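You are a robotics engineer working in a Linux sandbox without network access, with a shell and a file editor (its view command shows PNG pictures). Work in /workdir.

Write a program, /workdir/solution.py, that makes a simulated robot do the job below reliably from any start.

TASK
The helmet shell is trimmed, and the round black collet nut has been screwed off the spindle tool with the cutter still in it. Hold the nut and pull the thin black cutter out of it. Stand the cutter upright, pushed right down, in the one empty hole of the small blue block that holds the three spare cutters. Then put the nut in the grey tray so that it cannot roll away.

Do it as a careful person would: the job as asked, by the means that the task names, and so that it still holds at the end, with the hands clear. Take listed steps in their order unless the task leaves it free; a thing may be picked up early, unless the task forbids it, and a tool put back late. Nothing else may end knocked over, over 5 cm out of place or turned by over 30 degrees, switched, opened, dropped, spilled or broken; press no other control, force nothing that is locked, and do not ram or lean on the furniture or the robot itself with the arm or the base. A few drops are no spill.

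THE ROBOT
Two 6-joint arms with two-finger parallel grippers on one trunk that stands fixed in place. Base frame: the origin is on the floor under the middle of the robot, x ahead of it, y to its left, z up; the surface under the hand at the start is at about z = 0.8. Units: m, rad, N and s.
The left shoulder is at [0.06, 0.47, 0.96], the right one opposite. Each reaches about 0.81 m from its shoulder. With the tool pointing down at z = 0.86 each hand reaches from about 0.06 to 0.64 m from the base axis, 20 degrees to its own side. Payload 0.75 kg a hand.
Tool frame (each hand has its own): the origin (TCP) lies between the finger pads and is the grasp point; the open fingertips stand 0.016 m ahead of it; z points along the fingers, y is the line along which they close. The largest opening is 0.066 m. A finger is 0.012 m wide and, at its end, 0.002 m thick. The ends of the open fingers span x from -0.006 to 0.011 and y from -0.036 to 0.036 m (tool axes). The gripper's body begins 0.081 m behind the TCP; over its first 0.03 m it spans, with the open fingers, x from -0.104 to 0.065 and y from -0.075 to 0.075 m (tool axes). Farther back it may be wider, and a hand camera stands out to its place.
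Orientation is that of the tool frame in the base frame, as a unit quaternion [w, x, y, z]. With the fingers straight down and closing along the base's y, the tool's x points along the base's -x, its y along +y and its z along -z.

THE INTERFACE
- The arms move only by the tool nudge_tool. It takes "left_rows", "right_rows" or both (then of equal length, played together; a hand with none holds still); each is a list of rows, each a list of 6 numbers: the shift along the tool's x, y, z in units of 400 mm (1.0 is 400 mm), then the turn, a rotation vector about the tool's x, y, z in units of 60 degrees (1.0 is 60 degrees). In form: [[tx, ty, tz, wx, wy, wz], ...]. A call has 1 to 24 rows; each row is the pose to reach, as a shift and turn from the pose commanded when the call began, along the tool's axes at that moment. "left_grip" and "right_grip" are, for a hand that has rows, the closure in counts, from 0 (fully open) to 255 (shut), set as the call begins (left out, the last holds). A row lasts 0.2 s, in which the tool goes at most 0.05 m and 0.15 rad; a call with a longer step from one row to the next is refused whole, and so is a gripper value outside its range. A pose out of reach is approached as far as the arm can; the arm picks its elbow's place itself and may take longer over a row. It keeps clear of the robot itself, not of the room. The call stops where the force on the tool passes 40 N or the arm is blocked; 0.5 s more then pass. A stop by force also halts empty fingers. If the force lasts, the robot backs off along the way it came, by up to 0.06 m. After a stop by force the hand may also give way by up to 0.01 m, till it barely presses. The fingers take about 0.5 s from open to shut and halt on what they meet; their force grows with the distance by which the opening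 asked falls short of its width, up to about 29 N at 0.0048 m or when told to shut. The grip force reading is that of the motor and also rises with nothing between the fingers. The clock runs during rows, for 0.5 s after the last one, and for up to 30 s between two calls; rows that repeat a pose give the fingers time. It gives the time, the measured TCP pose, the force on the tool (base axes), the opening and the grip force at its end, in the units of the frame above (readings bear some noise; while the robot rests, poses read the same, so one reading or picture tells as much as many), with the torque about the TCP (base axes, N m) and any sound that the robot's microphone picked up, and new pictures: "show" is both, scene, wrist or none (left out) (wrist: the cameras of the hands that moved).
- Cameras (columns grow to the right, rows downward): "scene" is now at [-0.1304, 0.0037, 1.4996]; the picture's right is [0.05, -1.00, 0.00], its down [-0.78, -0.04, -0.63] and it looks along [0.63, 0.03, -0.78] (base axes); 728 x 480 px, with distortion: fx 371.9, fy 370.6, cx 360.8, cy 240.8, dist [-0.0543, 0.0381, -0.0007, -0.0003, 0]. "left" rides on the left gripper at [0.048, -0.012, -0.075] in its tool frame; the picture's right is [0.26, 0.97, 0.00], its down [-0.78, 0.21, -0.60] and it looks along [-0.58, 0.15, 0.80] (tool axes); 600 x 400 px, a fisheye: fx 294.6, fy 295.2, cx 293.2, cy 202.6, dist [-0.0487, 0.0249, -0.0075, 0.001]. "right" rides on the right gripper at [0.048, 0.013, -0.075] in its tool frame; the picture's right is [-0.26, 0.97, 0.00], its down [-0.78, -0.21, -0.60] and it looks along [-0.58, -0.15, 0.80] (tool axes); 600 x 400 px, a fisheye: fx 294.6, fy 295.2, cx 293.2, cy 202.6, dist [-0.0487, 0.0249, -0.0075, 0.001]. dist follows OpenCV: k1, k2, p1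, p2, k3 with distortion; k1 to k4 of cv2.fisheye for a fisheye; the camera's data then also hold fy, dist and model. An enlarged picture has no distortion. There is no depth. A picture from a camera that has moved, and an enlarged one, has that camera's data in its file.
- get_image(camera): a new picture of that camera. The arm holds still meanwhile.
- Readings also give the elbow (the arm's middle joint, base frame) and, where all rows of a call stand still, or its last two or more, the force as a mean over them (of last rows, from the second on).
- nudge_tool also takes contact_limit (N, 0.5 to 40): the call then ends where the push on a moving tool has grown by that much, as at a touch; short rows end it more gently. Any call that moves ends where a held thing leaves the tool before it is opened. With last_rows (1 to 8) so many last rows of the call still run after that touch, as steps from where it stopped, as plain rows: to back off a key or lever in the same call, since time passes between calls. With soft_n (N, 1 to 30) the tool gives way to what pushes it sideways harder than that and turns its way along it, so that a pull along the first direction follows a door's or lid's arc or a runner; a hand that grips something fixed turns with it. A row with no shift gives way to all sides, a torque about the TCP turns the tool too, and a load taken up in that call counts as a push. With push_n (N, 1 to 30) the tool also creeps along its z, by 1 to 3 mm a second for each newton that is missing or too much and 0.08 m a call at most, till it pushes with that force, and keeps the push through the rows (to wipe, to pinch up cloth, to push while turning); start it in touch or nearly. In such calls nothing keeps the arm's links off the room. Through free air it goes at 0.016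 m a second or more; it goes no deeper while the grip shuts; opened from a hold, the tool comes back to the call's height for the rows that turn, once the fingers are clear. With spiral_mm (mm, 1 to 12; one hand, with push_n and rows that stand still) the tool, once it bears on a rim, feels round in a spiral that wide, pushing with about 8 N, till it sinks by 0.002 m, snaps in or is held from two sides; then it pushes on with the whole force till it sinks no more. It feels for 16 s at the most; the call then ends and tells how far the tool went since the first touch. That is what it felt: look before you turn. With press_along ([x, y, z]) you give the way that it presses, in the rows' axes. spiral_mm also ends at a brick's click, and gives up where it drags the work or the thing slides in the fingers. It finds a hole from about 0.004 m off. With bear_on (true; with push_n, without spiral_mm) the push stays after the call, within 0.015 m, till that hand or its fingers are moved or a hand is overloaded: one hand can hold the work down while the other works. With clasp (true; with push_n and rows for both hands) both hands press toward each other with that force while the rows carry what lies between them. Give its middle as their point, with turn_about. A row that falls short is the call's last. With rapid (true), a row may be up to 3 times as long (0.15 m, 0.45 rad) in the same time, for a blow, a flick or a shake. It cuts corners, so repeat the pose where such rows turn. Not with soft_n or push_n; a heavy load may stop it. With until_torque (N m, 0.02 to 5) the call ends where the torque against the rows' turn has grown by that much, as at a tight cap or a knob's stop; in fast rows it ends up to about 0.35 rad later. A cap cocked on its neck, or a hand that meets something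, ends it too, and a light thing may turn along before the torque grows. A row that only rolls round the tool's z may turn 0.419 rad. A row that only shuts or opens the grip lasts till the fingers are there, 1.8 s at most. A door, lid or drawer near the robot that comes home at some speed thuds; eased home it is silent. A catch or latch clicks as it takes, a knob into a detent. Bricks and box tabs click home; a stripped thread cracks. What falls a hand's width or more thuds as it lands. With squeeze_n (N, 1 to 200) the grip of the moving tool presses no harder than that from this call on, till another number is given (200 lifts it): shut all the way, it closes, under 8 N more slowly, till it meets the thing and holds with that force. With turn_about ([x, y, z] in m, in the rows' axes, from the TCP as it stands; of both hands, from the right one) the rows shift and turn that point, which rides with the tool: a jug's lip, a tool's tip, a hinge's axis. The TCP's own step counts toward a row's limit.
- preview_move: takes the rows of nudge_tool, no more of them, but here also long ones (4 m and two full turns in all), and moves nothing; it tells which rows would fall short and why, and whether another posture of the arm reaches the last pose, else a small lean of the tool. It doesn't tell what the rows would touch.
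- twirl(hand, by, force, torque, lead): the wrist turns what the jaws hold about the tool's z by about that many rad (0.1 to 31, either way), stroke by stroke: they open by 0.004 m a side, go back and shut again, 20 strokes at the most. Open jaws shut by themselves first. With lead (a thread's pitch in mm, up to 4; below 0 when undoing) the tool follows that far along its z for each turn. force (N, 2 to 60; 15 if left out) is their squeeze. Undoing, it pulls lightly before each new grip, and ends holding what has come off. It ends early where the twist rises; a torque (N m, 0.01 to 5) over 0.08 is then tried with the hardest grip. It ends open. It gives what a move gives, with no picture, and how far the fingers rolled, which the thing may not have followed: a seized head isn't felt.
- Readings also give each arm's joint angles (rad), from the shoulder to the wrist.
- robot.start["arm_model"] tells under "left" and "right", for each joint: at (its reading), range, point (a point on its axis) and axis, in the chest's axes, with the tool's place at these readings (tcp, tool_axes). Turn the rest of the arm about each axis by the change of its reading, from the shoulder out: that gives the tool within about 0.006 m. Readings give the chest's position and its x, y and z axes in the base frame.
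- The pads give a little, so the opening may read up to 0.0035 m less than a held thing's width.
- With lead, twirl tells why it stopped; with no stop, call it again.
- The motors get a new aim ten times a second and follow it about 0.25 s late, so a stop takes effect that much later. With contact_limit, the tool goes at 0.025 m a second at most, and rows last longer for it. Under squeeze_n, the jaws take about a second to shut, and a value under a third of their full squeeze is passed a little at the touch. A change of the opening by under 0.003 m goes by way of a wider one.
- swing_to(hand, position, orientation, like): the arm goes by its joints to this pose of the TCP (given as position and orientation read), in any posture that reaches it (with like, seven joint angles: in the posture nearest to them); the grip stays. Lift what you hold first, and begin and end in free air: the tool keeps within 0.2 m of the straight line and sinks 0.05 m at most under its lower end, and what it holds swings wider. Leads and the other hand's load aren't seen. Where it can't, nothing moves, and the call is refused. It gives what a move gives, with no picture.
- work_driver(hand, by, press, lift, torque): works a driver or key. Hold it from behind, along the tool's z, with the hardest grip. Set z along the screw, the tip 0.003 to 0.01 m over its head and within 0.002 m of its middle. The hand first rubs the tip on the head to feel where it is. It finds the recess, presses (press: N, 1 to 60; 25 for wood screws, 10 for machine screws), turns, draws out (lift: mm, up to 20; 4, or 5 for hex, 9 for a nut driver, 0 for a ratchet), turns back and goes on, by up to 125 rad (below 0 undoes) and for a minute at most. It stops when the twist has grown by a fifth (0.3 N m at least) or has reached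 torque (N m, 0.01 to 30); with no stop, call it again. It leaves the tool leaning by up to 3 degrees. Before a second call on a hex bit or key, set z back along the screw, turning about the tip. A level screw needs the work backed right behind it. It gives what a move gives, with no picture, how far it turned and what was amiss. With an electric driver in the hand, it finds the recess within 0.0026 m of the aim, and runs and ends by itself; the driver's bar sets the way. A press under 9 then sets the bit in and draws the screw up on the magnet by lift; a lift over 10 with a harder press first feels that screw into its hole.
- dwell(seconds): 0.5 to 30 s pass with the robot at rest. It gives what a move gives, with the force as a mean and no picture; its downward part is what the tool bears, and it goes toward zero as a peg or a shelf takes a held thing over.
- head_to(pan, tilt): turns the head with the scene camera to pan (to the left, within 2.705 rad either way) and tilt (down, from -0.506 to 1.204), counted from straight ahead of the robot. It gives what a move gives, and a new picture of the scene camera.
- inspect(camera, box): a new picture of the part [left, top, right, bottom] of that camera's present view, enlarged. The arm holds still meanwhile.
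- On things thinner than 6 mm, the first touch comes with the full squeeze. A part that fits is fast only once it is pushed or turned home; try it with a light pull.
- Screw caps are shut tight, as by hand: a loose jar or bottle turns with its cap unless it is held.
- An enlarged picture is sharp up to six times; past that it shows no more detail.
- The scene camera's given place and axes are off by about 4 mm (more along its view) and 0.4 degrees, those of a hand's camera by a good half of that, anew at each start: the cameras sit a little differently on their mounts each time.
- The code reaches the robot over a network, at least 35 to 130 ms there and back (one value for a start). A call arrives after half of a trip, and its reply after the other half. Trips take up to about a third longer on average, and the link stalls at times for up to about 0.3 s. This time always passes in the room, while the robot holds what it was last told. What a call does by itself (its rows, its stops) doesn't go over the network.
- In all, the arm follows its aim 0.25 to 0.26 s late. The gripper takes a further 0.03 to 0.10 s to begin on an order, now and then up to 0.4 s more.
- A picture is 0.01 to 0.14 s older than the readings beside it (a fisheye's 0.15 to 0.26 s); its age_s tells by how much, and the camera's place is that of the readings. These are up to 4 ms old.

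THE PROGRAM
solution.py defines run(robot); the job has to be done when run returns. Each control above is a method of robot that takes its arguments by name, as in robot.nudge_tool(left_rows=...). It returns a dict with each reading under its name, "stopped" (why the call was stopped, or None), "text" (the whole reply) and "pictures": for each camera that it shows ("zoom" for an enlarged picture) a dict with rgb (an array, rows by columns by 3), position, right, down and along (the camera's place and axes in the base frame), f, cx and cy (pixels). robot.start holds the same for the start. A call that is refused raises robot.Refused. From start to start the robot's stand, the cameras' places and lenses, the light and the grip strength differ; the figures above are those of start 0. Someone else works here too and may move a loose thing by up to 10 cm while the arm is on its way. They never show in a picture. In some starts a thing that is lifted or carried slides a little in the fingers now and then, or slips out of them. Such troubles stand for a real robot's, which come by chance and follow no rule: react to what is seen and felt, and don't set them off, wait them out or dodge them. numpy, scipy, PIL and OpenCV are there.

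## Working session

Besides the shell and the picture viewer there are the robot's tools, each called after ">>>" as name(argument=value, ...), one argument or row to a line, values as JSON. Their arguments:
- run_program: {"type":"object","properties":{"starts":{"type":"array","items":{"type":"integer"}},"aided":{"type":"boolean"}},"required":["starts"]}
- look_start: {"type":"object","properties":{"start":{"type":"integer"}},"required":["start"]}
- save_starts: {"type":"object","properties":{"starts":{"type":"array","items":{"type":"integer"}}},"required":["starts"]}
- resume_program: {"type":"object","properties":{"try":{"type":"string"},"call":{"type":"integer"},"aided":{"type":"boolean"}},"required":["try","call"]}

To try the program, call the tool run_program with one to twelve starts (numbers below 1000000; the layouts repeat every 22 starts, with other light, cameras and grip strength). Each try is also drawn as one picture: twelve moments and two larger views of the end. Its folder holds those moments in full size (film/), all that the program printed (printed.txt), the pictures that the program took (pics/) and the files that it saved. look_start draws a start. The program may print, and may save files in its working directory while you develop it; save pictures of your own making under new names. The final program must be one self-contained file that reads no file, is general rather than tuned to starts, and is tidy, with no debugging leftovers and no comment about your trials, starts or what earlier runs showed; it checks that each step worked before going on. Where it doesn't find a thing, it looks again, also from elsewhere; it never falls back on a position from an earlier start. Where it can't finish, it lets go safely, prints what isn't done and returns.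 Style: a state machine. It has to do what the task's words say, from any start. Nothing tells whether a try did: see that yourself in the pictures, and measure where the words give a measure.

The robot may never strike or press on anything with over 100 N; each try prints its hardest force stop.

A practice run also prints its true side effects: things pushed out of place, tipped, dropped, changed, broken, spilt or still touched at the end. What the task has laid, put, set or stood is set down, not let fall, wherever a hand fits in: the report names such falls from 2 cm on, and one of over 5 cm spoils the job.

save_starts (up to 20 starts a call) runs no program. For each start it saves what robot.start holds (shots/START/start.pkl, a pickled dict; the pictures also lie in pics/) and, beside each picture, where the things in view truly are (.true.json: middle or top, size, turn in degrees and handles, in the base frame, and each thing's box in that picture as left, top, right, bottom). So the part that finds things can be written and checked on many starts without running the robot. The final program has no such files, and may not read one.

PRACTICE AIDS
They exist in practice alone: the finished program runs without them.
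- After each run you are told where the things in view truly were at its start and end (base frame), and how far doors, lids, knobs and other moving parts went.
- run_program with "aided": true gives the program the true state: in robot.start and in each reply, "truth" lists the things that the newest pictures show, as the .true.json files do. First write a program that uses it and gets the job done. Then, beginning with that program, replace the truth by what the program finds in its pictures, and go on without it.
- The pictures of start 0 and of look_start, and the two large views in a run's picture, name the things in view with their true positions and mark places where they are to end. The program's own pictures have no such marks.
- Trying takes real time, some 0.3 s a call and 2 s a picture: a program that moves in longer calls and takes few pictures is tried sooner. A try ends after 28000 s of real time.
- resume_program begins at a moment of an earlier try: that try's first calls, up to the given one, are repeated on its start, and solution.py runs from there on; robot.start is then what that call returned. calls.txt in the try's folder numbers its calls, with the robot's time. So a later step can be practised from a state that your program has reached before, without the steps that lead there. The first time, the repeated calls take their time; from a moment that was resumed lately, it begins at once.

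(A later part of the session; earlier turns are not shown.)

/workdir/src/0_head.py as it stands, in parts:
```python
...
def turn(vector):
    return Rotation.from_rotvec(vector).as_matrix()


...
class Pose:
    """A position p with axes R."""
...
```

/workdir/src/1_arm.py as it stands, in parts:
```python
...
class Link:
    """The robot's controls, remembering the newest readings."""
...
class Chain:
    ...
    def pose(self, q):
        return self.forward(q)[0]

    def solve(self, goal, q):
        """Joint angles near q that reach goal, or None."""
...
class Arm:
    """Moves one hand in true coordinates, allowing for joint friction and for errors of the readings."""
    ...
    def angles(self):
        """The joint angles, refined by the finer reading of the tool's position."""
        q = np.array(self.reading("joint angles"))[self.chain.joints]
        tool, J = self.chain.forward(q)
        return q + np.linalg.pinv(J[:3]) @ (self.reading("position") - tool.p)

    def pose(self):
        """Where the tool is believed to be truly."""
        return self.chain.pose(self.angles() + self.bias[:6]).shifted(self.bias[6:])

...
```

```bash
cd /workdir && for s in 0 1 4 7; do echo == $s; cat runs/009_start$s/notes.txt; done; ls runs/009_start0 runs/009_start0/pics; cat mont.py vis.py base.py
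```

```text
== 0
[1] left [ 268.9  332.  1051.2]
[2] right [ 269.3 -330.7 1052.6]
[34] step [ 0.3 -0.3  1.3] [-0.1 -0.1 -2.2] [ 0.4  0.2 -1.6] [0.4 0.1 0.6] lead [ -0.8 -25.8  12.5  -3.   -7.4  -3.1]
[37] step [ 0.2 -1.1  0.7] [0.2 0.6 0.5] [-0.  -0.   1.5] [ 0.5 -0.3 -0.1] lead [-1.2 13.1 -0.7  1.1 -2.3  1.3]
[40] step [ 2.6  1.9 -1.4] [-0.5  0.9  1.2] [0.7 0.6 1.1] [0.8 0.5 1.2] lead [ -3.1 -21.3  19.6 -10.3 -11.8  10.2]
[43] step [-2.5 -1.2  0.1] [ 0.1  0.9 -1.9] [ 0.3 -0.5 -0.4] [-0.3  0.1  1.4] lead [  3.5 -20.2   6.2  -4.3   0.5  -4.8]
[46] step [-4.7 -0.4 -2.5] [ 0.5  0.  -0.1] [-0.7  0.4 -0.9] [-0.3  0.5 -1.8] lead [ -3.6 -23.9   9.7  -1.4  -2.5   2.6]
[49] step [-1.5 -1.1 -0.6] [ 0.3 -0.2  0.1] [ 0.2 -0.4  1. ] [-0.3 -0.4 -1.1] lead [ 1.7 14.8  9.1  2.7 -7.1 -6.7]
[52] step [ 0.8  2.1 -0.3] [-0.8 -0.2  0.7] [ 0.3  0.4 -0.4] [ 1.   0.  -0.9] lead [ -1.4 -20.7  11.9  -7.7  -4.5   3.1]
[55] step [ 2.7 -1.3  0.7] [ 0.2 -0.6 -1.7] [-0.2 -0.1  0.7] [0.7 0.7 1.5] lead [ 4.6 19.5  8.  -4.9 -1.7  0.5]
[58] step [ 1.8  0.2 -1.5] [-0.8 -0.8 -0.9] [ 0.1  1.6 -0.7] [ 0.7  0.6 -2. ] lead [ -2.4 -23.5  15.6  -4.5  -5.6   3.7]
[61] step [-1.8 -0.9  0.4] [ 0.3 -0.4  0.3] [-0.5 -1.   0.3] [ 0.  -0.2 -0.9] lead [-2.3 14.9 -1.2 -6.  -8.2  5.1]
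[71] 0.0138
[76] step [-1.  -0.2 -0.2] [-0.1 -0.  -0.3] [-0.3  0.7  0.2] [ 0.8 -0.8  1.6] lead [ -0.9 -14.4  -5.2  -0.8  -1.2  -4. ]
[79] step [ 0.5  0.2 -1.6] [0.3 0.1 1.5] [ 0.6 -0.5 -1.1] [ 0.7 -0.7 -0.2] lead [  3.1 -19.8   8.7   3.2  -3.5  -8.5]
[82] step [-0.7 -0.1 -3.2] [0.4 0.9 1.4] [-0.3 -0.2  1.4] [-0.1 -1.3  0.4] lead [ -4.2  19.4  -8.7  13.   -1.5 -14.4]
[85] step [ 1.5 -1.3 -4.5] [0.9 1.  0.2] [ 1.1  0.  -0.1] [-1.2  0.  -1.7] lead [  3.5 -16.7   1.3   7.8   2.5  -8.5]
[88] step [ 1.3  0.8 -7.7] [0.8 1.6 0.2] [ 0.5  1.1 -0.5] [ 0.3 -2.   1.1] lead [  3.2  18.7  -6.2   9.4   0.1 -14.7]
[91] step [-0.3  1.5 -8. ] [-0.1  0.1  0. ] [-0.5  0.3  0.1] [1.2 0.3 0.9] lead [-1.7 17.4 -8.6  9.7  3.6 -9.8]
[94] step [  1.8   1.3 -11.6] [0.  0.4 1.4] [ 0.6 -0.9 -0.3] [ 0.  -0.3 -0.5] lead [  3.4 -18.8  10.9  -5.4   3.2  -2.8]
[97] step [ -1.2  -0.  -13.3] [0.1 0.5 0.1] [-0.3  0.4  0.1] [-0.4 -1.   0.5] lead [ 2.1 19.  -4.4 -8.1 -2.8  5.3]
[100] step [ -1.3   0.4 -15.6] [ 0.6 -0.6  1.6] [ 0.1  0.1 -1. ] [-0.2 -0.2  0.8] lead [  3.  -16.7  -4.6  -2.1   1.5  -3.3]
[103] step [  0.7  -1.2 -18.7] [ 0.  -0.7  1.5] [ 1.2  0.  -0.9] [-0.3 -1.  -1.5] lead [  1.9 -21.4   8.5   6.9  -2.5  -9.7]
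== 1
[1] left [ 269.6  331.2 1051.2]
[2] right [ 269.8 -330.3 1051.9]
[34] step [ 0.3 -0.3  1.3] [ 0.1 -0.  -0.3] [ 0.2 -0.7 -1.1] [ 0.  -1.1 -1.5] lead [  4.8  17.6 -12.3   5.2   8.5  -8.8]
[37] step [ 0.2 -1.1  0.7] [-0.3  0.4 -0.5] [ 0.8 -0.5 -1.2] [-0.5  0.5 -1.1] lead [  1.3 -23.5   8.3   5.8  -5.8  -8.4]
[40] step [ 2.6  1.9 -1.4] [-0.6 -1.2 -2.4] [ 1.   0.9 -0.5] [ 0.1  1.4 -0.9] lead [  2.5 -24.3  10.   -0.7  -2.1  -3.9]
[43] step [-2.5 -1.2  0.1] [-0.  -1.  -0.2] [-0.2 -1.8 -0.4] [ 0.1 -0.6 -1.8] lead [  4.6  16.4 -11.2   3.   -3.4  -6.1]
[46] step [-4.7 -0.4 -2.5] [ 0.4 -1.5 -0.1] [ 0.4 -1.  -1.5] [-0.1  0.1 -1.6] lead [  4.8 -20.1  -7.7   3.5  -3.5  -3.7]
[49] step [-1.5 -1.1 -0.6] [ 1.2 -1.3 -1.6] [ 1.6 -0.2  0. ] [0.5 0.2 0.7] lead [  4.2 -22.1  -9.4   7.3   3.9  -6.4]
[52] step [ 0.8  2.1 -0.3] [ 1.  -1.3 -0.2] [ 1.1 -0.5 -0.2] [-0.9 -0.2 -1.4] lead [  2.8 -19.8   7.5   1.9  -6.9  -6.6]
[55] step [ 2.7 -1.3  0.7] [ 0.8 -0.8 -2.6] [ 0.6 -1.5 -0.5] [ 0.2 -1.1 -0.3] lead [  4.8  18.1 -13.5   5.4   5.7 -13. ]
[58] step [ 1.8  0.2 -1.5] [ 0.1 -0.8 -1. ] [-0.5  1.1 -1.4] [-0.5  1.4 -1. ] lead [  3.  -20.9  -9.5   3.8   9.9  -6. ]
[61] step [-1.8 -0.9  0.4] [ 0.2 -1.4 -1.7] [-0.1 -1.7 -0.6] [ 0.4  1.1 -1.1] lead [ 4.9 13.  -7.5  6.2 -0.7 -8.1]
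[76] 0.0139
[82] step [-1.  -0.2 -0.2] [ 0.3  1.8 -0.4] [ 0.6 -1.   0.8] [ 0.9 -1.5  1.4] lead [  5.6  21.9  -7.2  11.4  10.9 -10.9]
[85] step [ 0.5  0.2 -1.6] [ 0.6  1.5 -0.4] [ 0.8  2.7 -2.3] [0.5 0.5 0.9] lead [  5.8 -14.4 -12.5  -1.   -2.7  -2.5]
[88] step [-0.7 -0.1 -3.2] [ 1.4 -0.4  4.8] [0.7 0.3 0.4] [-0.1  0.1 -1.5] lead [  4.8  23.8   0.2   7.7   3.5 -10. ]
[91] step [ 1.5 -1.3 -4.5] [ 0.3  2.7 -2.9] [ 1.1  2.4 -2.3] [0.8 1.1 0.1] lead [  6.5 -16.2 -11.3   4.    4.7  -7.4]
[94] step [ 1.3  0.8 -7.7] [ 0.6 -0.5  1.9] [-0.  -0.4  0.9] [-0.1 -0.5  0.8] lead [ 3.8 23.4 -9.7  8.6  8.7 -4.6]
[97] step [-0.3  1.5 -8. ] [-0.1  1.  -1.5] [0.  1.  1.8] [-0.3 -0.3  2.3] lead [  4.2  23.  -13.3   6.5  -0.4  -7.7]
[100] step [  1.8   1.3 -11.6] [1.4 0.4 1.6] [ 1.8  2.  -1.9] [ 0.2  0.5 -0.2] lead [  5.2 -16.9 -11.1   2.1   5.3  -3. ]
[103] step [ -1.2  -0.  -13.3] [ 1.5 -0.3  4.1] [-0.4 -0.2  0.7] [ 1.1  1.3 -1.2] lead [ 0.5 23.7  0.9  5.2  2.2 -6.2]
[106] step [ -1.3   0.4 -15.6] [ 0.6  1.3 -0.9] [ 0.2  1.1 -1.5] [ 0.5 -0.  -0.5] lead [  5.6 -18.8  -8.4   2.6   3.7  -1.3]
[109] step [  0.7  -1.2 -18.7] [1.3 1.1 3.1] [ 0.5  1.3 -1.2] [ 0.9  1.2 -1.9] lead [  6.4  21.7 -13.   10.2   6.  -11. ]
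== 4
[1] left [ 269.3  330.2 1050.5]
[2] right [ 269.  -330.8 1052.1]
[26] step [ 0.3 -0.3  1.3] [0.6 1.3 0.3] [-0.2 -1.   0. ] [-1.6 -0.2  1. ] lead [ 1.6 21.4 -9.7 -1.4  3.7  1.5]
[29] step [ 0.2 -1.1  0.7] [-1.   1.6 -0.2] [ 0.3 -0.1  0.1] [-0.  -0.6 -0.3] lead [ -4.  -16.9   6.8  -1.9   3.1   5.4]
[32] step [ 2.6  1.9 -1.4] [-0.  -0.1  1.1] [ 0.8  0.5 -0.9] [ 0.2  0.3 -1. ] lead [  4.3 -20.2   8.6  -2.9   5.7   5.3]
[35] step [-2.5 -1.2  0.1] [ 0.2 -0.4 -0.8] [-1.2  0.2 -0.6] [-0.2  0.7  1.3] lead [-2.9 19.2 -3.  -4.1  3.3  3.2]
[38] step [-4.7 -0.4 -2.5] [ 1.4 -0.9  1.6] [ 0.  -0.5 -0.8] [-0.2 -0.6 -2. ] lead [ 4.2 19.4 -9.1  6.1  6.1  5. ]
[41] step [-1.5 -1.1 -0.6] [ 0.5  1.1 -1.3] [0.3 0.9 0.2] [-0.5  0.1  0.7] lead [  2.1 -22.   11.   -5.8   2.6   5.3]
[44] step [ 0.8  2.1 -0.3] [0.7 0.1 1.1] [ 0.4  0.6 -1.7] [ 0.3  0.5 -1.8] lead [  5.6 -21.4  13.8  -6.4   6.9  11.1]
[47] step [ 2.7 -1.3  0.7] [ 0.5  0.9 -1.7] [0.7 1.  0.3] [0.8 0.8 1.5] lead [  3.8 -24.9  14.2  -3.7   4.    5.2]
[50] step [ 1.8  0.2 -1.5] [-0.3 -0.4 -0.2] [-0.2  0.1 -0.6] [-0.7  0.  -0.5] lead [  2.8 -17.8   6.6  -5.1   4.2   5.8]
[53] step [-1.8 -0.9  0.4] [-0.3 -1.3 -2.1] [-0.3  0.  -0.4] [-0.3  0.5 -0.1] lead [  2.8 -21.1  -4.3  -8.4   4.3  13.4]
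[69] 0.0146
[76] step [-1.  -0.2 -0.2] [-0.8 -0.4 -0.1] [-0.7 -1.1  0. ] [ 1.   1.2 -0.9] lead [-0.3 21.5  5.9 -3.1  6.3  8.2]
[79] step [ 0.5  0.2 -1.6] [-0.   0.2  0.6] [-0.1 -1.  -1.1] [ 0.7 -0.7  0.8] lead [ -3.5 -18.9  -2.8   3.    0.8   0.1]
[82] step [-0.7 -0.1 -3.2] [ 0.6 -1.5  2.1] [-0.4 -1.4  1.4] [ 0.1 -0.5  0.3] lead [ -1.6 -16.4   8.8  -4.4   1.5  -2.4]
[85] step [ 1.5 -1.3 -4.5] [ 0.3 -0.4  3. ] [ 0.3 -0.7  0.5] [-0.4 -0.3 -0.5] lead [ 2.3 22.3  6.5  3.   7.5  2.7]
[88] step [ 1.3  0.8 -7.7] [ 0.1 -0.3 -0.4] [-0.2 -0.6 -0.9] [-0.4 -0.5 -0.8] lead [  2.5  21.9 -14.2   9.6  12.7  -7. ]
[91] step [-0.3  1.5 -8. ] [-0.3  0.1 -0.6] [-0.3 -0.5  0.7] [-0.3 -0.6  0.7] lead [ 0.8 18.3 -6.9  3.1  5.9 -0.2]
[94] step [  1.8   1.3 -11.6] [ 0.3 -0.3  2.1] [ 0.5 -1.5  1. ] [-0.2  0.2 -1.2] lead [ 3.4 20.6  6.4  3.3  6.2  0.1]
[97] step [ -1.2  -0.  -13.3] [0.9 0.4 0.4] [ 0.2 -0.1 -0.5] [-1.  -1.4 -0.8] lead [  3.9 -16.8   4.7  -1.7   5.7   4.1]
[100] step [ -1.3   0.4 -15.6] [ 0.7 -0.3  2.4] [-1.   0.2  1.4] [ 0.4  0.6 -0.2] lead [-0.2 25.7 -5.  -8.3 -2.8 14.7]
[103] step [  0.7  -1.2 -18.7] [-0.1  0.  -0.3] [-0.8 -0.2 -1.6] [ 0.2 -0.2  0.6] lead [ -0.2 -17.6  -5.3  -5.5   2.3   9.1]
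== 7
[1] left [ 268.2  332.3 1051.9]
[2] right [ 270.9 -331.4 1053.2]
[37] step [ 0.3 -0.3  1.3] [0.9 0.3 0.2] [ 0.6 -0.4  0.9] [-0.7  0.7  0.4] lead [ 1.9 16.9 -7.2  0.7  3.8 -8.9]
[40] step [ 0.2 -1.1  0.7] [-0.2  1.3  0.9] [-0.1 -0.1 -0.6] [-0.3 -0.4 -1.1] lead [ -3.9 -19.5  -8.4   0.7  -3.6  -7.1]
[43] step [ 2.6  1.9 -1.4] [1.4 0.4 1.3] [ 0.7  0.1 -0.2] [-0.7 -0.6 -3.4] lead [  3.  -21.3   6.2   4.4  -1.1  -9.1]
[46] step [-2.5 -1.2  0.1] [1.2 1.2 0.5] [ 0.4 -0.4 -0.4] [-0.6 -0.4  0.4] lead [  2.  -21.8 -11.4  13.3   3.2 -12.7]
[49] step [-4.7 -0.4 -2.5] [1.  0.5 0.2] [-0.8 -0.7 -2.3] [-0.8 -1.1 -1.9] lead [  2.9 -20.8 -11.1   5.9   5.  -13.4]
[52] step [-1.5 -1.1 -0.6] [1.  0.6 0.3] [0.2 1.2 0.7] [ 0.4 -2.2 -2.5] lead [ -1.1  12.9   5.1   7.3  -0.3 -13.1]
[55] step [ 0.8  2.1 -0.3] [0.1 0.8 1.6] [ 0.4  1.1 -0.1] [ 0.9 -0.3 -0.3] lead [ -2.4 -18.8   8.1   6.6   4.   -7.3]
[58] step [ 2.7 -1.3  0.7] [-0.8 -0.5 -2.3] [-0.2 -0.6 -0.6] [0.8 1.  2. ] lead [ -3.  -22.   -2.    1.3  -5.8  -6.2]
[61] step [ 1.8  0.2 -1.5] [-0.3  0.  -1.2] [ 1.   0.  -1.7] [ 0.3  0.9 -1.4] lead [  1.8 -27.9  11.4  11.7  -3.2 -10.6]
[64] step [-1.8 -0.9  0.4] [0.6 0.5 0.1] [0.1 0.1 0.2] [-0.9  0.6 -0. ] lead [  2.  -24.2   8.6   4.6  -1.   -8.7]
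[80] 0.014
[87] step [-1.  -0.2 -0.2] [-0.5 -1.2  0. ] [ 0.3 -0.2  0.1] [ 0.5  0.7 -0.2] lead [-2.2 19.5 -6.9  3.9  1.3 -5.5]
[90] step [ 0.5  0.2 -1.6] [-1.  -0.9  1. ] [-0.5  0.  -2.1] [ 0.2 -0.8 -0.3] lead [ -4.9 -19.1  -5.8   0.3  -2.5  -2.6]
[93] step [-0.7 -0.1 -3.2] [-1.6 -1.1  1.7] [-0.6 -0.6  0.7] [2.3 1.3 0.8] lead [  1.1  21.3 -12.8  10.1   8.7  -5.1]
[96] step [ 1.5 -1.3 -4.5] [-0.2  1.1 -0.2] [-0.2 -1.7  0. ] [-0.2 -1.4 -0.2] lead [  2.1  21.3 -10.4   8.   10.   -6.2]
[99] step [ 1.3  0.8 -7.7] [ 2.1  2.3 -0.9] [ 0.2  0.9 -0.2] [-0.9 -1.4  0.9] lead [  1.9 -13.3 -12.8   6.8   3.7   0.8]
[102] step [-0.3  1.5 -8. ] [ 0.  -0.3  0.6] [-1.2  1.7 -1.8] [-0.6 -0.2 -0.4] lead [-4.4 16.5 -7.9  5.3  2.5 -7.9]
[105] step [  1.8   1.3 -11.6] [ 2.1 -0.9  1.6] [ 0.7 -0.5  0.9] [-0.1  1.3 -1.4] lead [ 4.8 17.7  2.3  7.9  7.6 -8.7]
[108] step [ -1.2  -0.  -13.3] [-0.5  0.6 -1.2] [-1.  -0.9  0. ] [ 0.  -0.3 -0.9] lead [ -2.7 -18.4   5.7   8.3  -0.3  -5.4]
[111] step [ -1.3   0.4 -15.6] [1.1 0.3 0.5] [ 0.8  0.6 -0.3] [-0.9 -0.  -0.5] lead [ 2.1 16.6 -8.7  6.2  4.8 -0.1]
[114] step [  0.7  -1.2 -18.7] [ 0.3 -0.1  1.3] [1.3 0.1 1.1] [-0.4 -0.5  0.3] lead [ 0.5 19.4 -9.8  9.8  2.3 -9.2]
runs/009_start0:
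calls.txt
film
film.png
log.pkl
notes.txt
pics
printed.txt
solution.py

runs/009_start0/pics:
000_left.json
000_left.png
000_right.json
000_right.png
000_scene.json
000_scene.png
003_scene.json
003_scene.png
004_zoom.json
004_zoom.png
005_zoom.json
005_zoom.png
011_right.json
011_right.png
012_zoom.json
012_zoom.png
014_right.json
014_right.png
015_zoom.json
015_zoom.png
022_right.json
022_right.png
023_zoom.json
023_zoom.png
029_right.json
029_right.png
030_zoom.json
030_zoom.png
076_left.json
076_left.png
077_zoom.json
077_zoom.png
079_left.json
079_left.png
080_zoom.json
080_zoom.png
082_left.json
082_left.png
import sys,cv2,numpy as np
def mont(ims,cols,h=None,out='m.png'):
    ims=[cv2.imread(i) if isinstance(i,str) else i for i in ims]
    if h: ims=[cv2.resize(i,(int(i.shape[1]*h/i.shape[0]),h),interpolation=cv2.INTER_AREA if i.shape[0]>h else cv2.INTER_CUBIC) for i in ims]
    H=max(i.shape[0] for i in ims); W=max(i.shape[1] for i in ims)
    rows=(len(ims)+cols-1)//cols; M=np.zeros((rows*H,cols*W,3),np.uint8)
    for k,i in enumerate(ims): M[k//cols*H:k//cols*H+i.shape[0],k%cols*W:k%cols*W+i.shape[1]]=i
    cv2.imwrite(out,M)
if __name__=='__main__': mont(sys.argv[3:],int(sys.argv[1]),int(sys.argv[2]) or None)
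from kin import *
from scipy.optimize import least_squares
def rays(p,uv):
    uv=np.atleast_2d(uv).astype(float)
    a=(uv[:,0]-p['cx'])/p['f']; b=(uv[:,1]-p['cy'])/p.get('fy',p['f']); d=p.get('dist')
    if p.get('model')=='fisheye':
        r=np.maximum(np.hypot(a,b),1e-12); t=r.copy()
        for _ in range(8): t=r/(1+d[0]*t**2+d[1]*t**4+d[2]*t**6+d[3]*t**8)
        return np.column_stack([a/r*np.sin(t),b/r*np.sin(t),np.cos(t)])
    if d is not None:
        a,b=cv2.undistortPoints(np.column_stack([a,b])[:,None],np.eye(3),np.array(d,float))[:,0].T
    v=np.column_stack([a,b,np.ones_like(a)]); return v/np.linalg.norm(v,axis=1)[:,None]
def frame_along(v):
    v=v/np.linalg.norm(v); x=np.cross([0,1,0],v); x/=np.linalg.norm(x); return np.column_stack([x,np.cross(v,x),v])
def hull_dist(P,Q):
    H=P[cv2.convexHull((P*1000).astype(np.float32),returnPoints=False)[:,0]]
    e=np.roll(H,-1,0)-H; n=np.column_stack([e[:,1],-e[:,0]]); n/=np.linalg.norm(n,axis=1)[:,None]+1e-15
    c=(n*H).sum(1)
    if (n@H.mean(0)-c).mean()>0: n,c=-n,-c
    return (Q@n.T-c).max(1)
def boxpts(l,w,z0,z1,c=0.0008):
    P=[]
    for sx in(-1,1):
        for sy in(-1,1):
            for z,sz in((z0,1),(z1,-1)):
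                P+=[[sx*l/2,sy*(w/2-c),z+sz*c],[sx*(l/2-c),sy*w/2,z+sz*c],[sx*(l/2-c),sy*(w/2-c),z]]
    return np.array(P)
def blueness(rgb):
    f=cv2.GaussianBlur(rgb.astype(np.float32),(0,0),0.7)
    g=f.mean(2); sel=(g>np.percentile(g,60))&(f.max(2)<250)
    w=np.median(f[sel],0) if sel.sum()>100 else np.ones(3); f=f/(w/w.mean())
    return (f[...,2]-f[...,0])/(f[...,2]+f[...,0]+20),f
def subpix_edge(img,cont,reach=3):
    c=cont.astype(float); t=np.roll(c,-3,0)-np.roll(c,3,0); n=np.column_stack([t[:,1],-t[:,0]]); n/=np.linalg.norm(n,axis=1)[:,None]+1e-9
    s=np.arange(-reach,reach+0.01,0.25); X=(c[:,None]+s[None,:,None]*n[:,None]).astype(np.float32)
    prof=cv2.remap(img,X[...,0],X[...,1],cv2.INTER_CUBIC,borderMode=cv2.BORDER_REPLICATE)
    g=np.abs(np.diff(prof,axis=1)); w=np.clip(g-0.5*g.max(1,keepdims=True),0,None)+1e-9; sm=(s[1:]+s[:-1])/2
    return c+n*((w*sm).sum(1)/w.sum(1))[:,None]
import numpy as np, cv2, pickle
from scipy.spatial.transform import Rotation as Rot

def quat_R(q):
    return Rot.from_quat([q[1], q[2], q[3], q[0]]).as_matrix()
def R_quat(R):
    x,y,z,w=Rot.from_matrix(R).as_quat(); return [w,x,y,z]
DOWN=np.array([[-1.,0,0],[0,1,0],[0,0,-1]])
def rot(axis,deg):
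    a=np.array(axis,float); return Rot.from_rotvec(a/np.linalg.norm(a)*np.radians(deg)).as_matrix()
def cam_R(p):
    R=np.column_stack([p['right'],p['down'],p['along']]).astype(float)
    u,_,vt=np.linalg.svd(R); return u@vt
def to_px(p,Xc):
    Xc=np.atleast_2d(Xc); x=Xc[:,0]; y=Xc[:,1]; z=Xc[:,2]
    m=p.get('model'); d=p.get('dist')
    if m=='fisheye':
        r=np.hypot(x,y); t=np.arctan2(r,z)
        s=t*(1+d[0]*t**2+d[1]*t**4+d[2]*t**6+d[3]*t**8)/np.maximum(r,1e-12)
        a,b=x*s,y*s
    else:
        a,b=x/z,y/z
        if d is not None:
            r2=a*a+b*b; k=1+d[0]*r2+d[1]*r2**2+d[4]*r2**3
            a,b=a*k+2*d[2]*a*b+d[3]*(r2+2*a*a), b*k+d[2]*(r2+2*b*b)+2*d[3]*a*b
    return np.column_stack([p['f']*a+p['cx'],p.get('fy',p['f'])*b+p['cy']])
def project(p,X):
    return to_px(p,(np.atleast_2d(X)-np.array(p['position']))@cam_R(p))

class Arms:
    def __init__(s,robot):
        s.r=robot; s.last=robot.start; s.log=[]
        s.cmd={h:s.pose(h) for h in('left','right')}
    def pose(s,h):
        return np.array(s.last[h+'_position'],float),quat_R(s.last[h+'_orientation'])
    def call(s,name,**k):
        o=getattr(s.r,name)(**k)
        if 'left_position' in o: s.last=o
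        s.log.append((name,k,o)); return o
    def move(s,h,p,R=None,step=0.03,turn=0.12,hold=0,**k):
        p0,R0=s.cmd[h]; R=R0 if R is None else R; p=np.array(p,float)
        d=R0.T@(p-p0); w=Rot.from_matrix(R0.T@R).as_rotvec()
        n=max(1,int(np.ceil(max(np.linalg.norm(d)/step,np.linalg.norm(w)/turn))))
        if n+hold>24:
            s.move(h,(p0+p)/2,R0@Rot.from_rotvec(w/2).as_matrix(),step,turn); return s.move(h,p,R,step,turn,hold,**k)
        rows=[list(d*i/n/0.4)+list(w*i/n/np.radians(60)) for i in range(1,n+1)]
        rows+=[rows[-1]]*hold
        if 'grip' in k: k[h+'_grip']=k.pop('grip')
        o=s.call('nudge_tool',**{h+'_rows':rows},**k)
        s.cmd[h]=(p,R)
        q,Q=s.pose(h)
        print(h,'cmd',p.round(4),'err mm',((q-p)*1e3).round(1),'deg',np.degrees(Rot.from_matrix(Q@R.T).as_rotvec()).round(2),'F',o[h+'_force'],'open',o[h+'_opening'],o[h+'_grasp_force'],o['stopped'])
        return o
    def zoom(s,cam,box):
        return s.call('inspect',camera=cam,box=[int(v) for v in box])['pictures']['zoom']
    def save(s,name='log.pkl'):
        pickle.dump(s.log,open(name,'wb'))
def lean(az,t): return rot([0,0,1],az)@rot([0,1,0],-t)@DOWN
```

```bash
cd /workdir && ls runs/009_start0/pics/*.png | xargs -n1 basename | tr '\n' ' '; d=runs/009_start0/pics; python3 mont.py 3 400 $d/003_scene.png $d/004_zoom.png $d/005_zoom.png $d/011_right.png $d/012_zoom.png $d/015_zoom.png $d/022_right.png $d/023_zoom.png $d/030_zoom.png $d/076_left.png $d/080_zoom.png $d/082_left.png
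```

```text
000_left.png 000_right.png 000_scene.png 003_scene.png 004_zoom.png 005_zoom.png 011_right.png 012_zoom.png 014_right.png 015_zoom.png 022_right.png 023_zoom.png 029_right.png 030_zoom.png 076_left.png 077_zoom.png 079_left.png 080_zoom.png 082_left.png 
```

View /workdir/m.png

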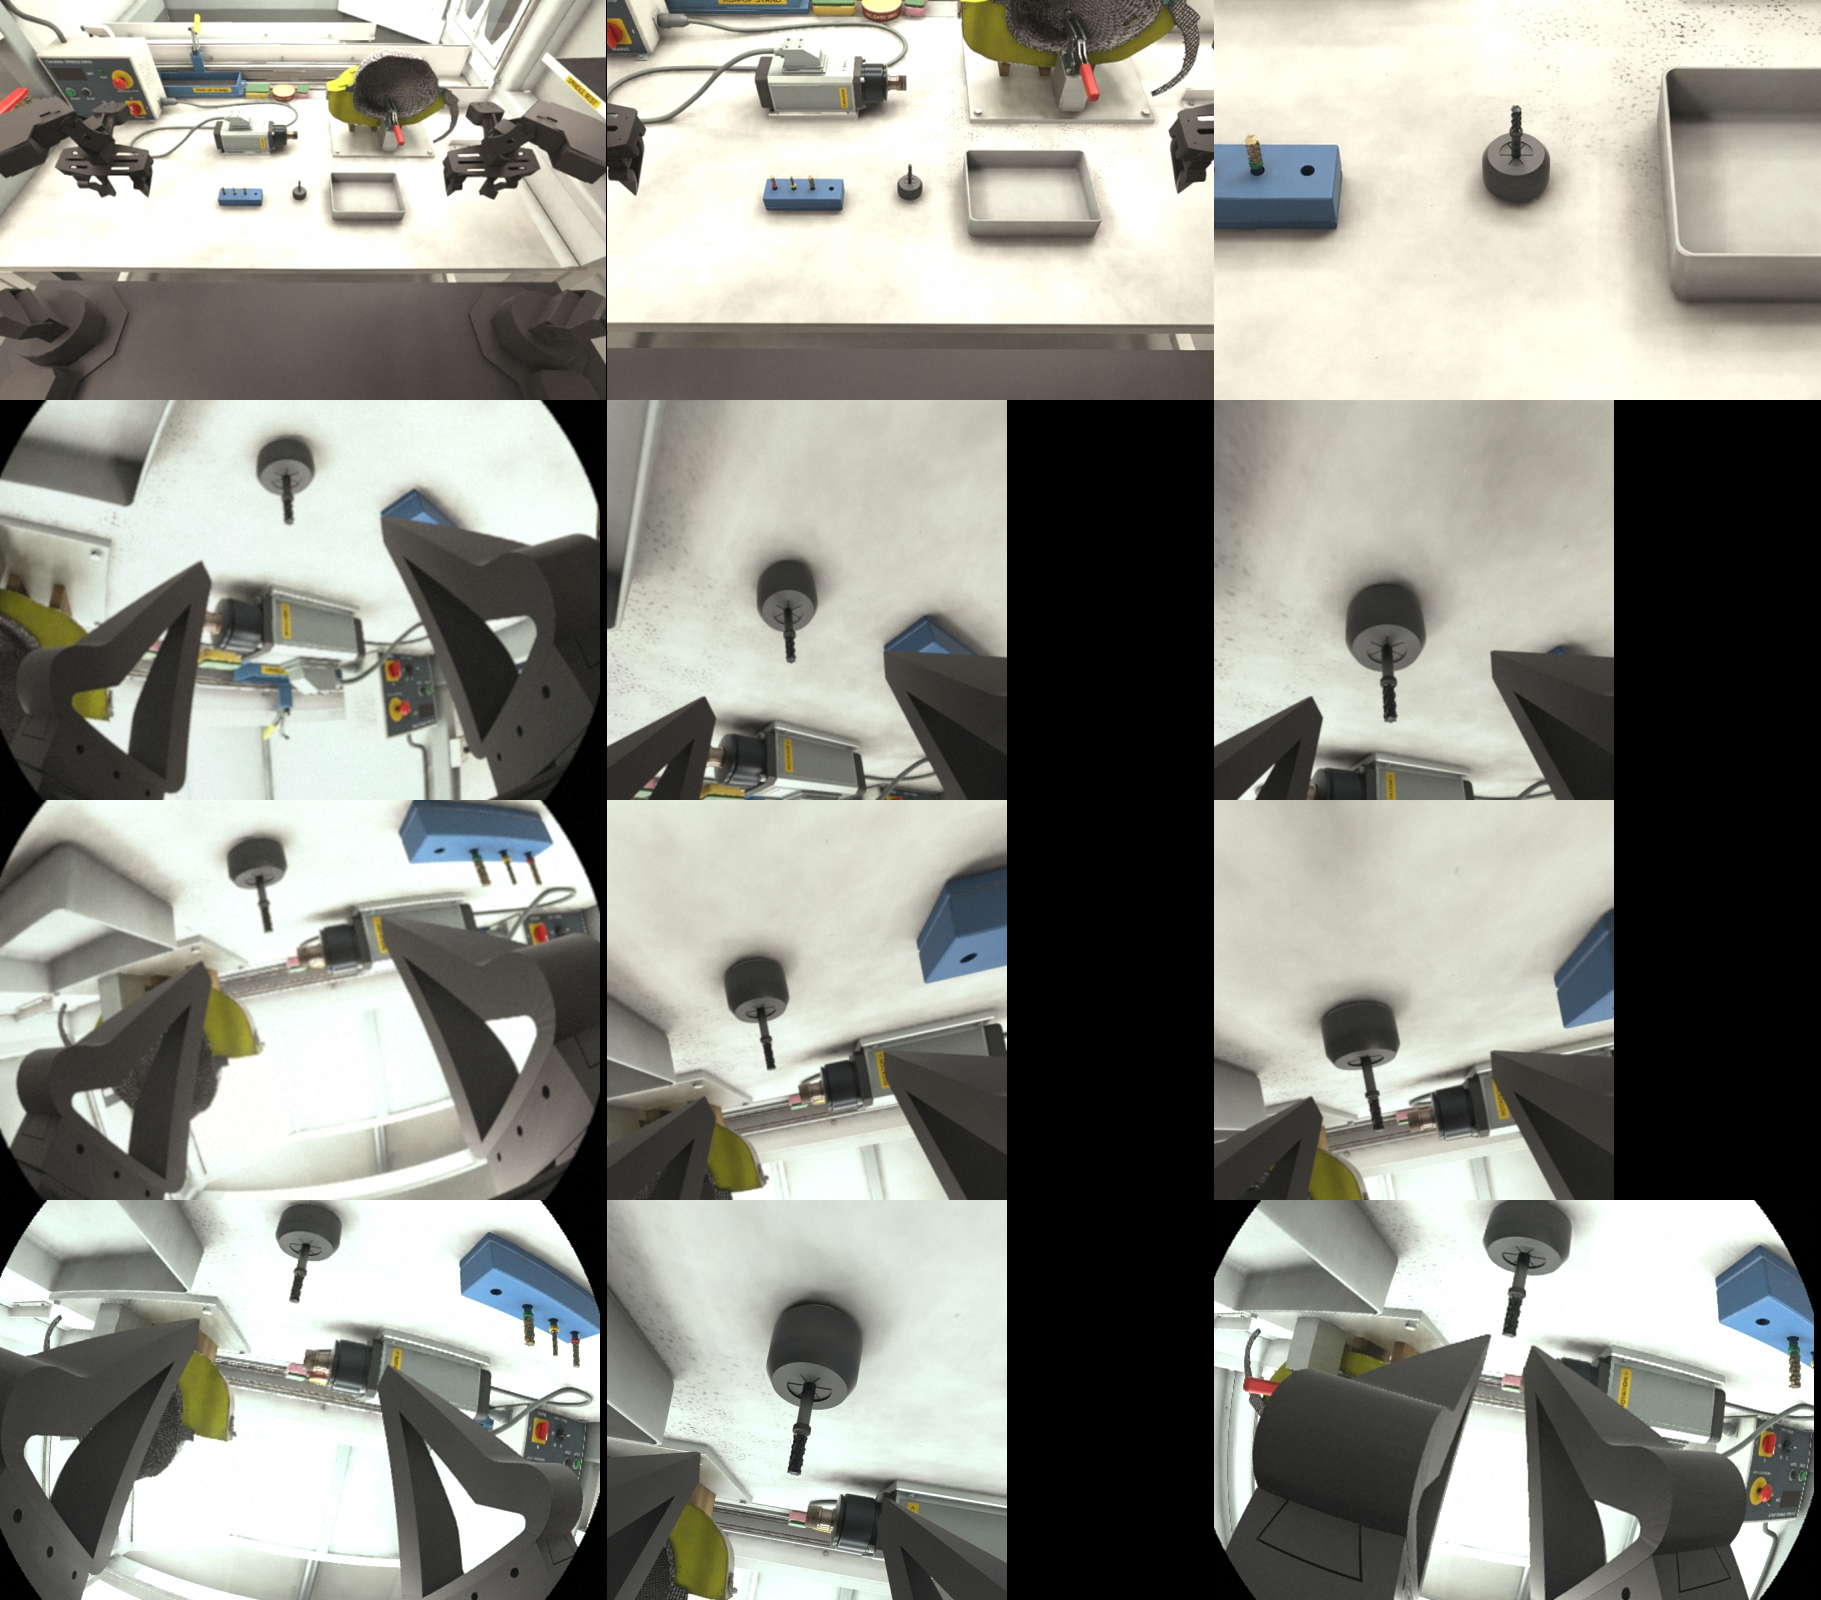

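```bash
cd /workdir && cat > b1.py <<'EOF'
import pickle,sys,numpy as np
exec(open('src/0_head.py').read()); exec(open('src/1_arm.py').read())
np.set_printoptions(precision=1,suppress=True,linewidth=220)
import matplotlib; matplotlib.use('Agg'); import matplotlib.pyplot as plt
fig,ax=plt.subplots(4,6,figsize=(20,11))
for k,s in enumerate((0,1,4,7)):
    start,log=pickle.load(open(f'runs/009_start{s}/log.pkl','rb'))
    class Rb: pass
    r=Rb(); r.start=start; link=Link(r); a=Arm(link,'left')
    cmd=a.chain.pose(a.angles()); qc=a.angles(); C=[];Q=[]
    for c,kw,rep in log:
        if 'left_position' in rep: link.readings=rep
        if 'left_rows' in kw:
            row=np.array(kw['left_rows'][-1]); 
            for rw in kw['left_rows']:
                rw=np.array(rw); g=cmd@Pose(rw[:3]*0.4,turn(rw[3:]*np.radians(60))); qc=a.chain.solve(g,qc)
            cmd=g; C.append(qc); Q.append(a.angles())
    C=np.array(C)[-31:]*1e3;Q=np.array(Q)[-31:]*1e3
    for j in range(6):
        ax[k,j].plot((C-Q)[1:,j],np.diff(Q[:,j]),'o'); ax[k,j].grid()
plt.tight_layout(); plt.savefig('m.png',dpi=80)
EOF
python3 b1.py
```

```text
Traceback (most recent call last):
  File "/workdir/b1.py", line 4, in <module>
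    import matplotlib; matplotlib.use('Agg'); import matplotlib.pyplot as plt
    ^^^^^^^^^^^^^^^^^
ModuleNotFoundError: No module named 'matplotlib'
```

View /workdir/m.png

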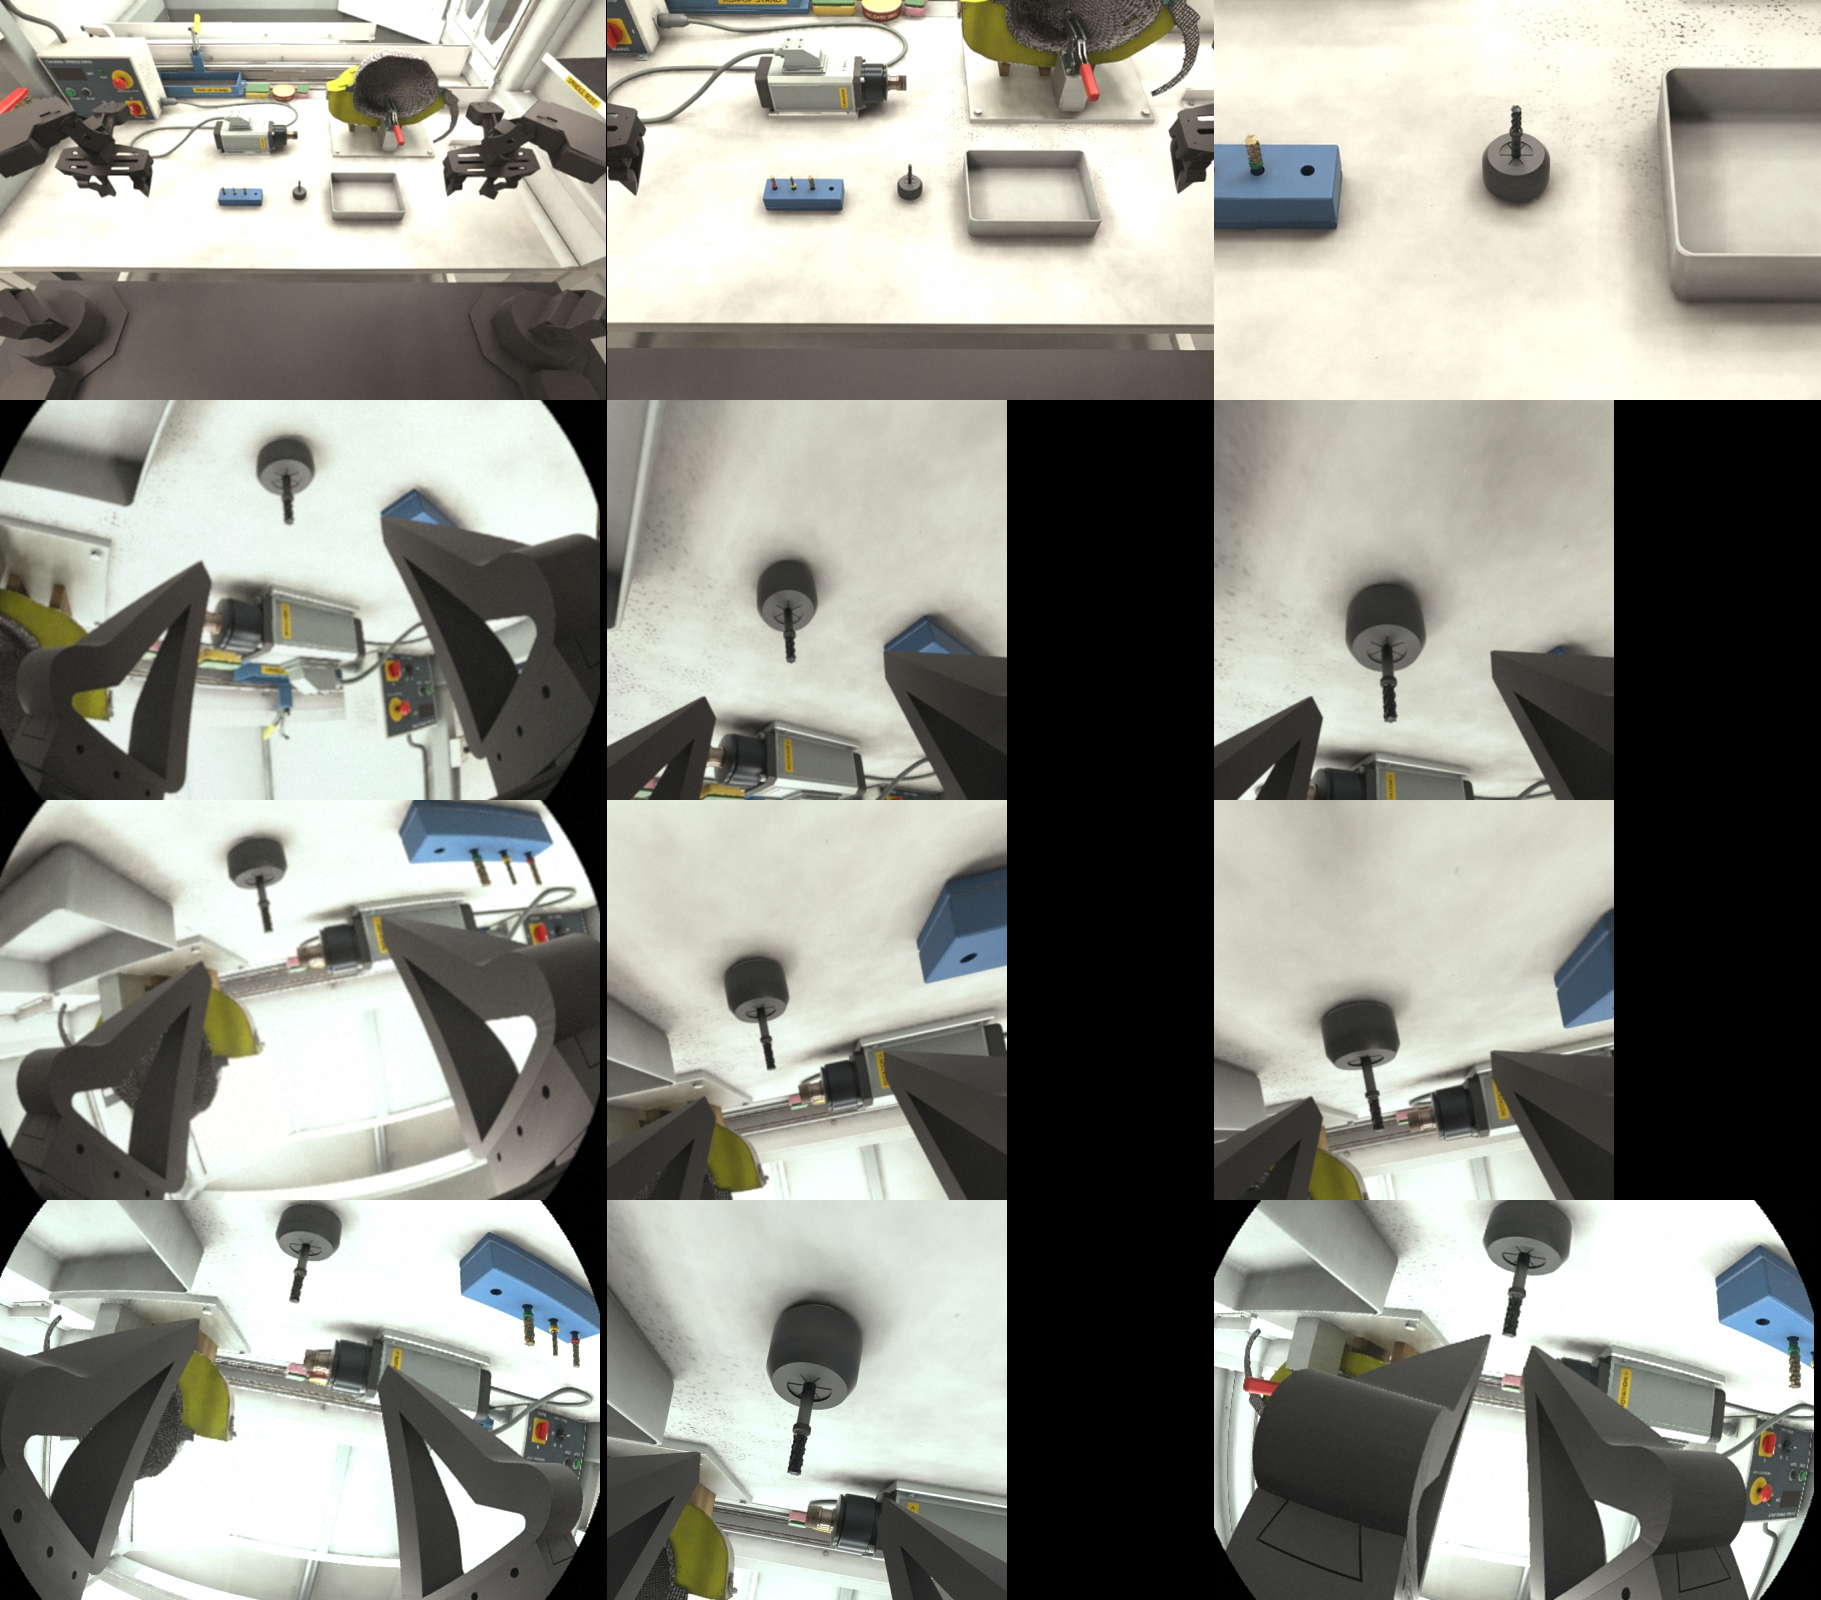

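```bash
cd /workdir && cat > b1.py <<'EOF'
import pickle,sys,numpy as np
exec(open('src/0_head.py').read()); exec(open('src/1_arm.py').read())
np.set_printoptions(precision=1,suppress=True,linewidth=220)
for k,s in enumerate((1,)):
    start,log=pickle.load(open(f'runs/009_start{s}/log.pkl','rb'))
    class Rb: pass
    r=Rb(); r.start=start; link=Link(r); a=Arm(link,'left')
    cmd=a.chain.pose(a.angles()); qc=a.angles(); C=[];Q=[];RAW=[];T=[]
    for c,kw,rep in log:
        if 'left_position' in rep: link.readings=rep
        if 'left_rows' in kw:
            for rw in kw['left_rows']:
                rw=np.array(rw); g=cmd@Pose(rw[:3]*0.4,turn(rw[3:]*np.radians(60))); qc=a.chain.solve(g,qc)
            cmd=g; C.append(qc); Q.append(a.angles()); RAW.append(np.array(rep['left_joint angles'])[a.chain.joints]); T.append((rep['t'],len(kw['left_rows'])))
    C=np.array(C)[-31:]*1e3;Q=np.array(Q)[-31:]*1e3; RAW=np.array(RAW)[-31:]*1e3; T=T[-31:]
    for i in range(1,31): print(T[i],' | '.join(f'{C[i,j]-C[0,j]:6.1f} {RAW[i,j]-RAW[0,j]:4.0f}' for j in range(6)))
    print(log[-1][2]['text'])
EOF
python3 b1.py
```

```text
(79.7, 1)    2.3    2 |    2.4    0 |  -12.8   -2 |    5.8    7 |    3.3    9 |   -5.3  -14
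(80.5, 1)    2.3    2 |    3.3    2 |  -14.6   -4 |   -0.4    0 |   -6.6   -1 |    2.9   -3
(81.3, 1)    2.3    2 |    3.9    2 |  -14.0   -6 |    5.7   -5 |    1.4   -3 |   -3.8    2
(82.1, 1)   -8.8   -3 |    7.9    5 |    1.3    0 |    3.8    0 |   -1.0    0 |   -3.0   -3
(82.9, 1)   -2.8   -3 |    9.2    7 |  -12.5    0 |    3.7    2 |   -1.0    4 |   -2.9   -5
(83.7, 1)   -1.4   -2 |  -31.5    2 |  -15.6   -2 |   -3.8   -2 |  -11.1   -1 |    4.7    2
(84.6, 1)    1.5    0 |    5.1    0 |  -13.8   -2 |   -7.3  -12 |   -2.9   -1 |   11.8   14
(85.4, 1)    1.5    2 |   12.4    7 |  -13.6   -2 |    0.2   -2 |   -1.6    2 |    4.2    5
(86.2, 1)    1.5    2 |   12.5    7 |    3.5    5 |   -7.5  -14 |  -10.8   -7 |    4.3    9
(87.2, 1)   -9.5   -3 |   19.5   14 |  -18.4    3 |    0.2  -12 |   -5.8   -8 |    1.6    7
(88.0, 1)   -3.4   -5 |   20.3   15 |  -21.8   -4 |    0.2   -7 |   -3.3   -3 |    1.7    7
(88.8, 1)   -2.0   -3 |  -21.7   14 |  -21.5   -9 |    0.3   -3 |   -3.4   -1 |    1.7    4
(89.7, 1)   -3.5   -3 |   13.1   12 |    7.8    3 |  -18.8  -23 |  -20.0  -12 |   24.3   26
(90.5, 1)   -3.5   -3 |   15.9   14 |   -6.2    3 |  -11.2  -19 |  -12.0  -12 |   16.7   18
(91.3, 1)   -3.7   -3 |   17.8   14 |   -7.6    3 |  -11.1  -19 |  -10.0  -12 |   16.7   16
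(92.1, 1)   -1.4    0 |  -24.1   14 |   14.4   12 |  -13.7  -19 |   -9.4   -8 |   30.0   32
(93.0, 1)   -1.1    0 |  -25.5    7 |    0.5   12 |  -13.6  -19 |   -9.9   -7 |   22.5   28
(93.8, 1)   -0.8    0 |   10.0    7 |   -3.2   12 |  -13.8  -19 |  -19.3  -12 |   22.6   25
(94.6, 1)  -12.4   -9 |   25.2   15 |   -5.0   10 |  -28.7  -28 |  -25.8  -24 |   37.3   35
(95.4, 1)   -6.4   -9 |   27.7   22 |   -5.0   10 |  -22.7  -24 |  -16.7  -17 |   31.3   28
(96.2, 1)   -5.0   -5 |  -15.1   21 |   -4.6    8 |  -23.0  -24 |  -15.9  -14 |   37.3   35
(97.0, 1)    2.6    2 |   22.4   19 |   -3.7    8 |  -31.2  -35 |  -12.6  -12 |   46.7   49
(97.8, 1)    2.6    4 |   28.2   24 |   -3.2    7 |  -23.7  -26 |  -12.0   -8 |   39.2   40
(98.6, 1)   -4.9    0 |   29.0   24 |   13.5   15 |  -31.3  -35 |  -22.0  -17 |   39.2   40
(99.4, 1)    0.9    2 |   32.1   28 |    3.3   15 |  -29.8  -36 |  -17.0  -14 |   55.1   56
(100.3, 1)    2.4    2 |   31.6   29 |    0.4   15 |  -29.8  -35 |  -17.2  -14 |   47.6   46
(101.2, 1)    2.3    2 |   -8.8   29 |    0.2   10 |  -29.6  -31 |  -17.4  -14 |   48.2   44
(102.0, 1)   -7.9   -2 |   37.2   31 |   -6.5   10 |  -40.8  -49 |  -28.5  -19 |   58.0   63
(102.8, 1)   -1.8   -2 |   44.7   38 |   -8.6    8 |  -33.3  -42 |  -20.4  -21 |   50.5   59
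(103.6, 1)   -0.3   -2 |   45.0   42 |   -8.6    7 |  -33.3  -42 |  -18.4  -17 |   50.4   56
t: 103.6
left_position: [0.3839, 0.0367, 0.8976]
left_orientation: [0.421, 0.077, 0.903, -0.035]
left_force: [-4.5, 13.8, 1.2]
left_ft_torque: [-0.18, 0.06, -0.32]
left_opening: 0.0139
left_grasp_force: 0.0
left_joint angles: [1.169, 0.496, 0.0, 1.676, -1.14, 0.789, 1.775]
left_elbow: [0.1359, 0.29, 1.195]
right_position: [0.2658, -0.334, 1.0514]
right_orientation: [0.093, 0.001, 0.996, 0.012]
right_force: [2.2, 2.1, -0.5]
right_ft_torque: [0.0, -0.04, 0.0]
right_opening: 0.066
right_grasp_force: 0.1
right_joint angles: [0.661, -0.482, 0.0, 2.072, -0.098, 1.391, 0.672]
right_elbow: [-0.0079, -0.5232, 1.2532]
left joints allow a turn about the tool's z of: [4.712, -1.222]
chest position: [0.0001, 0.0, 0.96]
chest axes: [[1.0, 0.0, 0.0], [0.0, 1.0, 0.0], [0.0, 0.0, 1.0]]
head pan, tilt: [0.002, 0.88]
```

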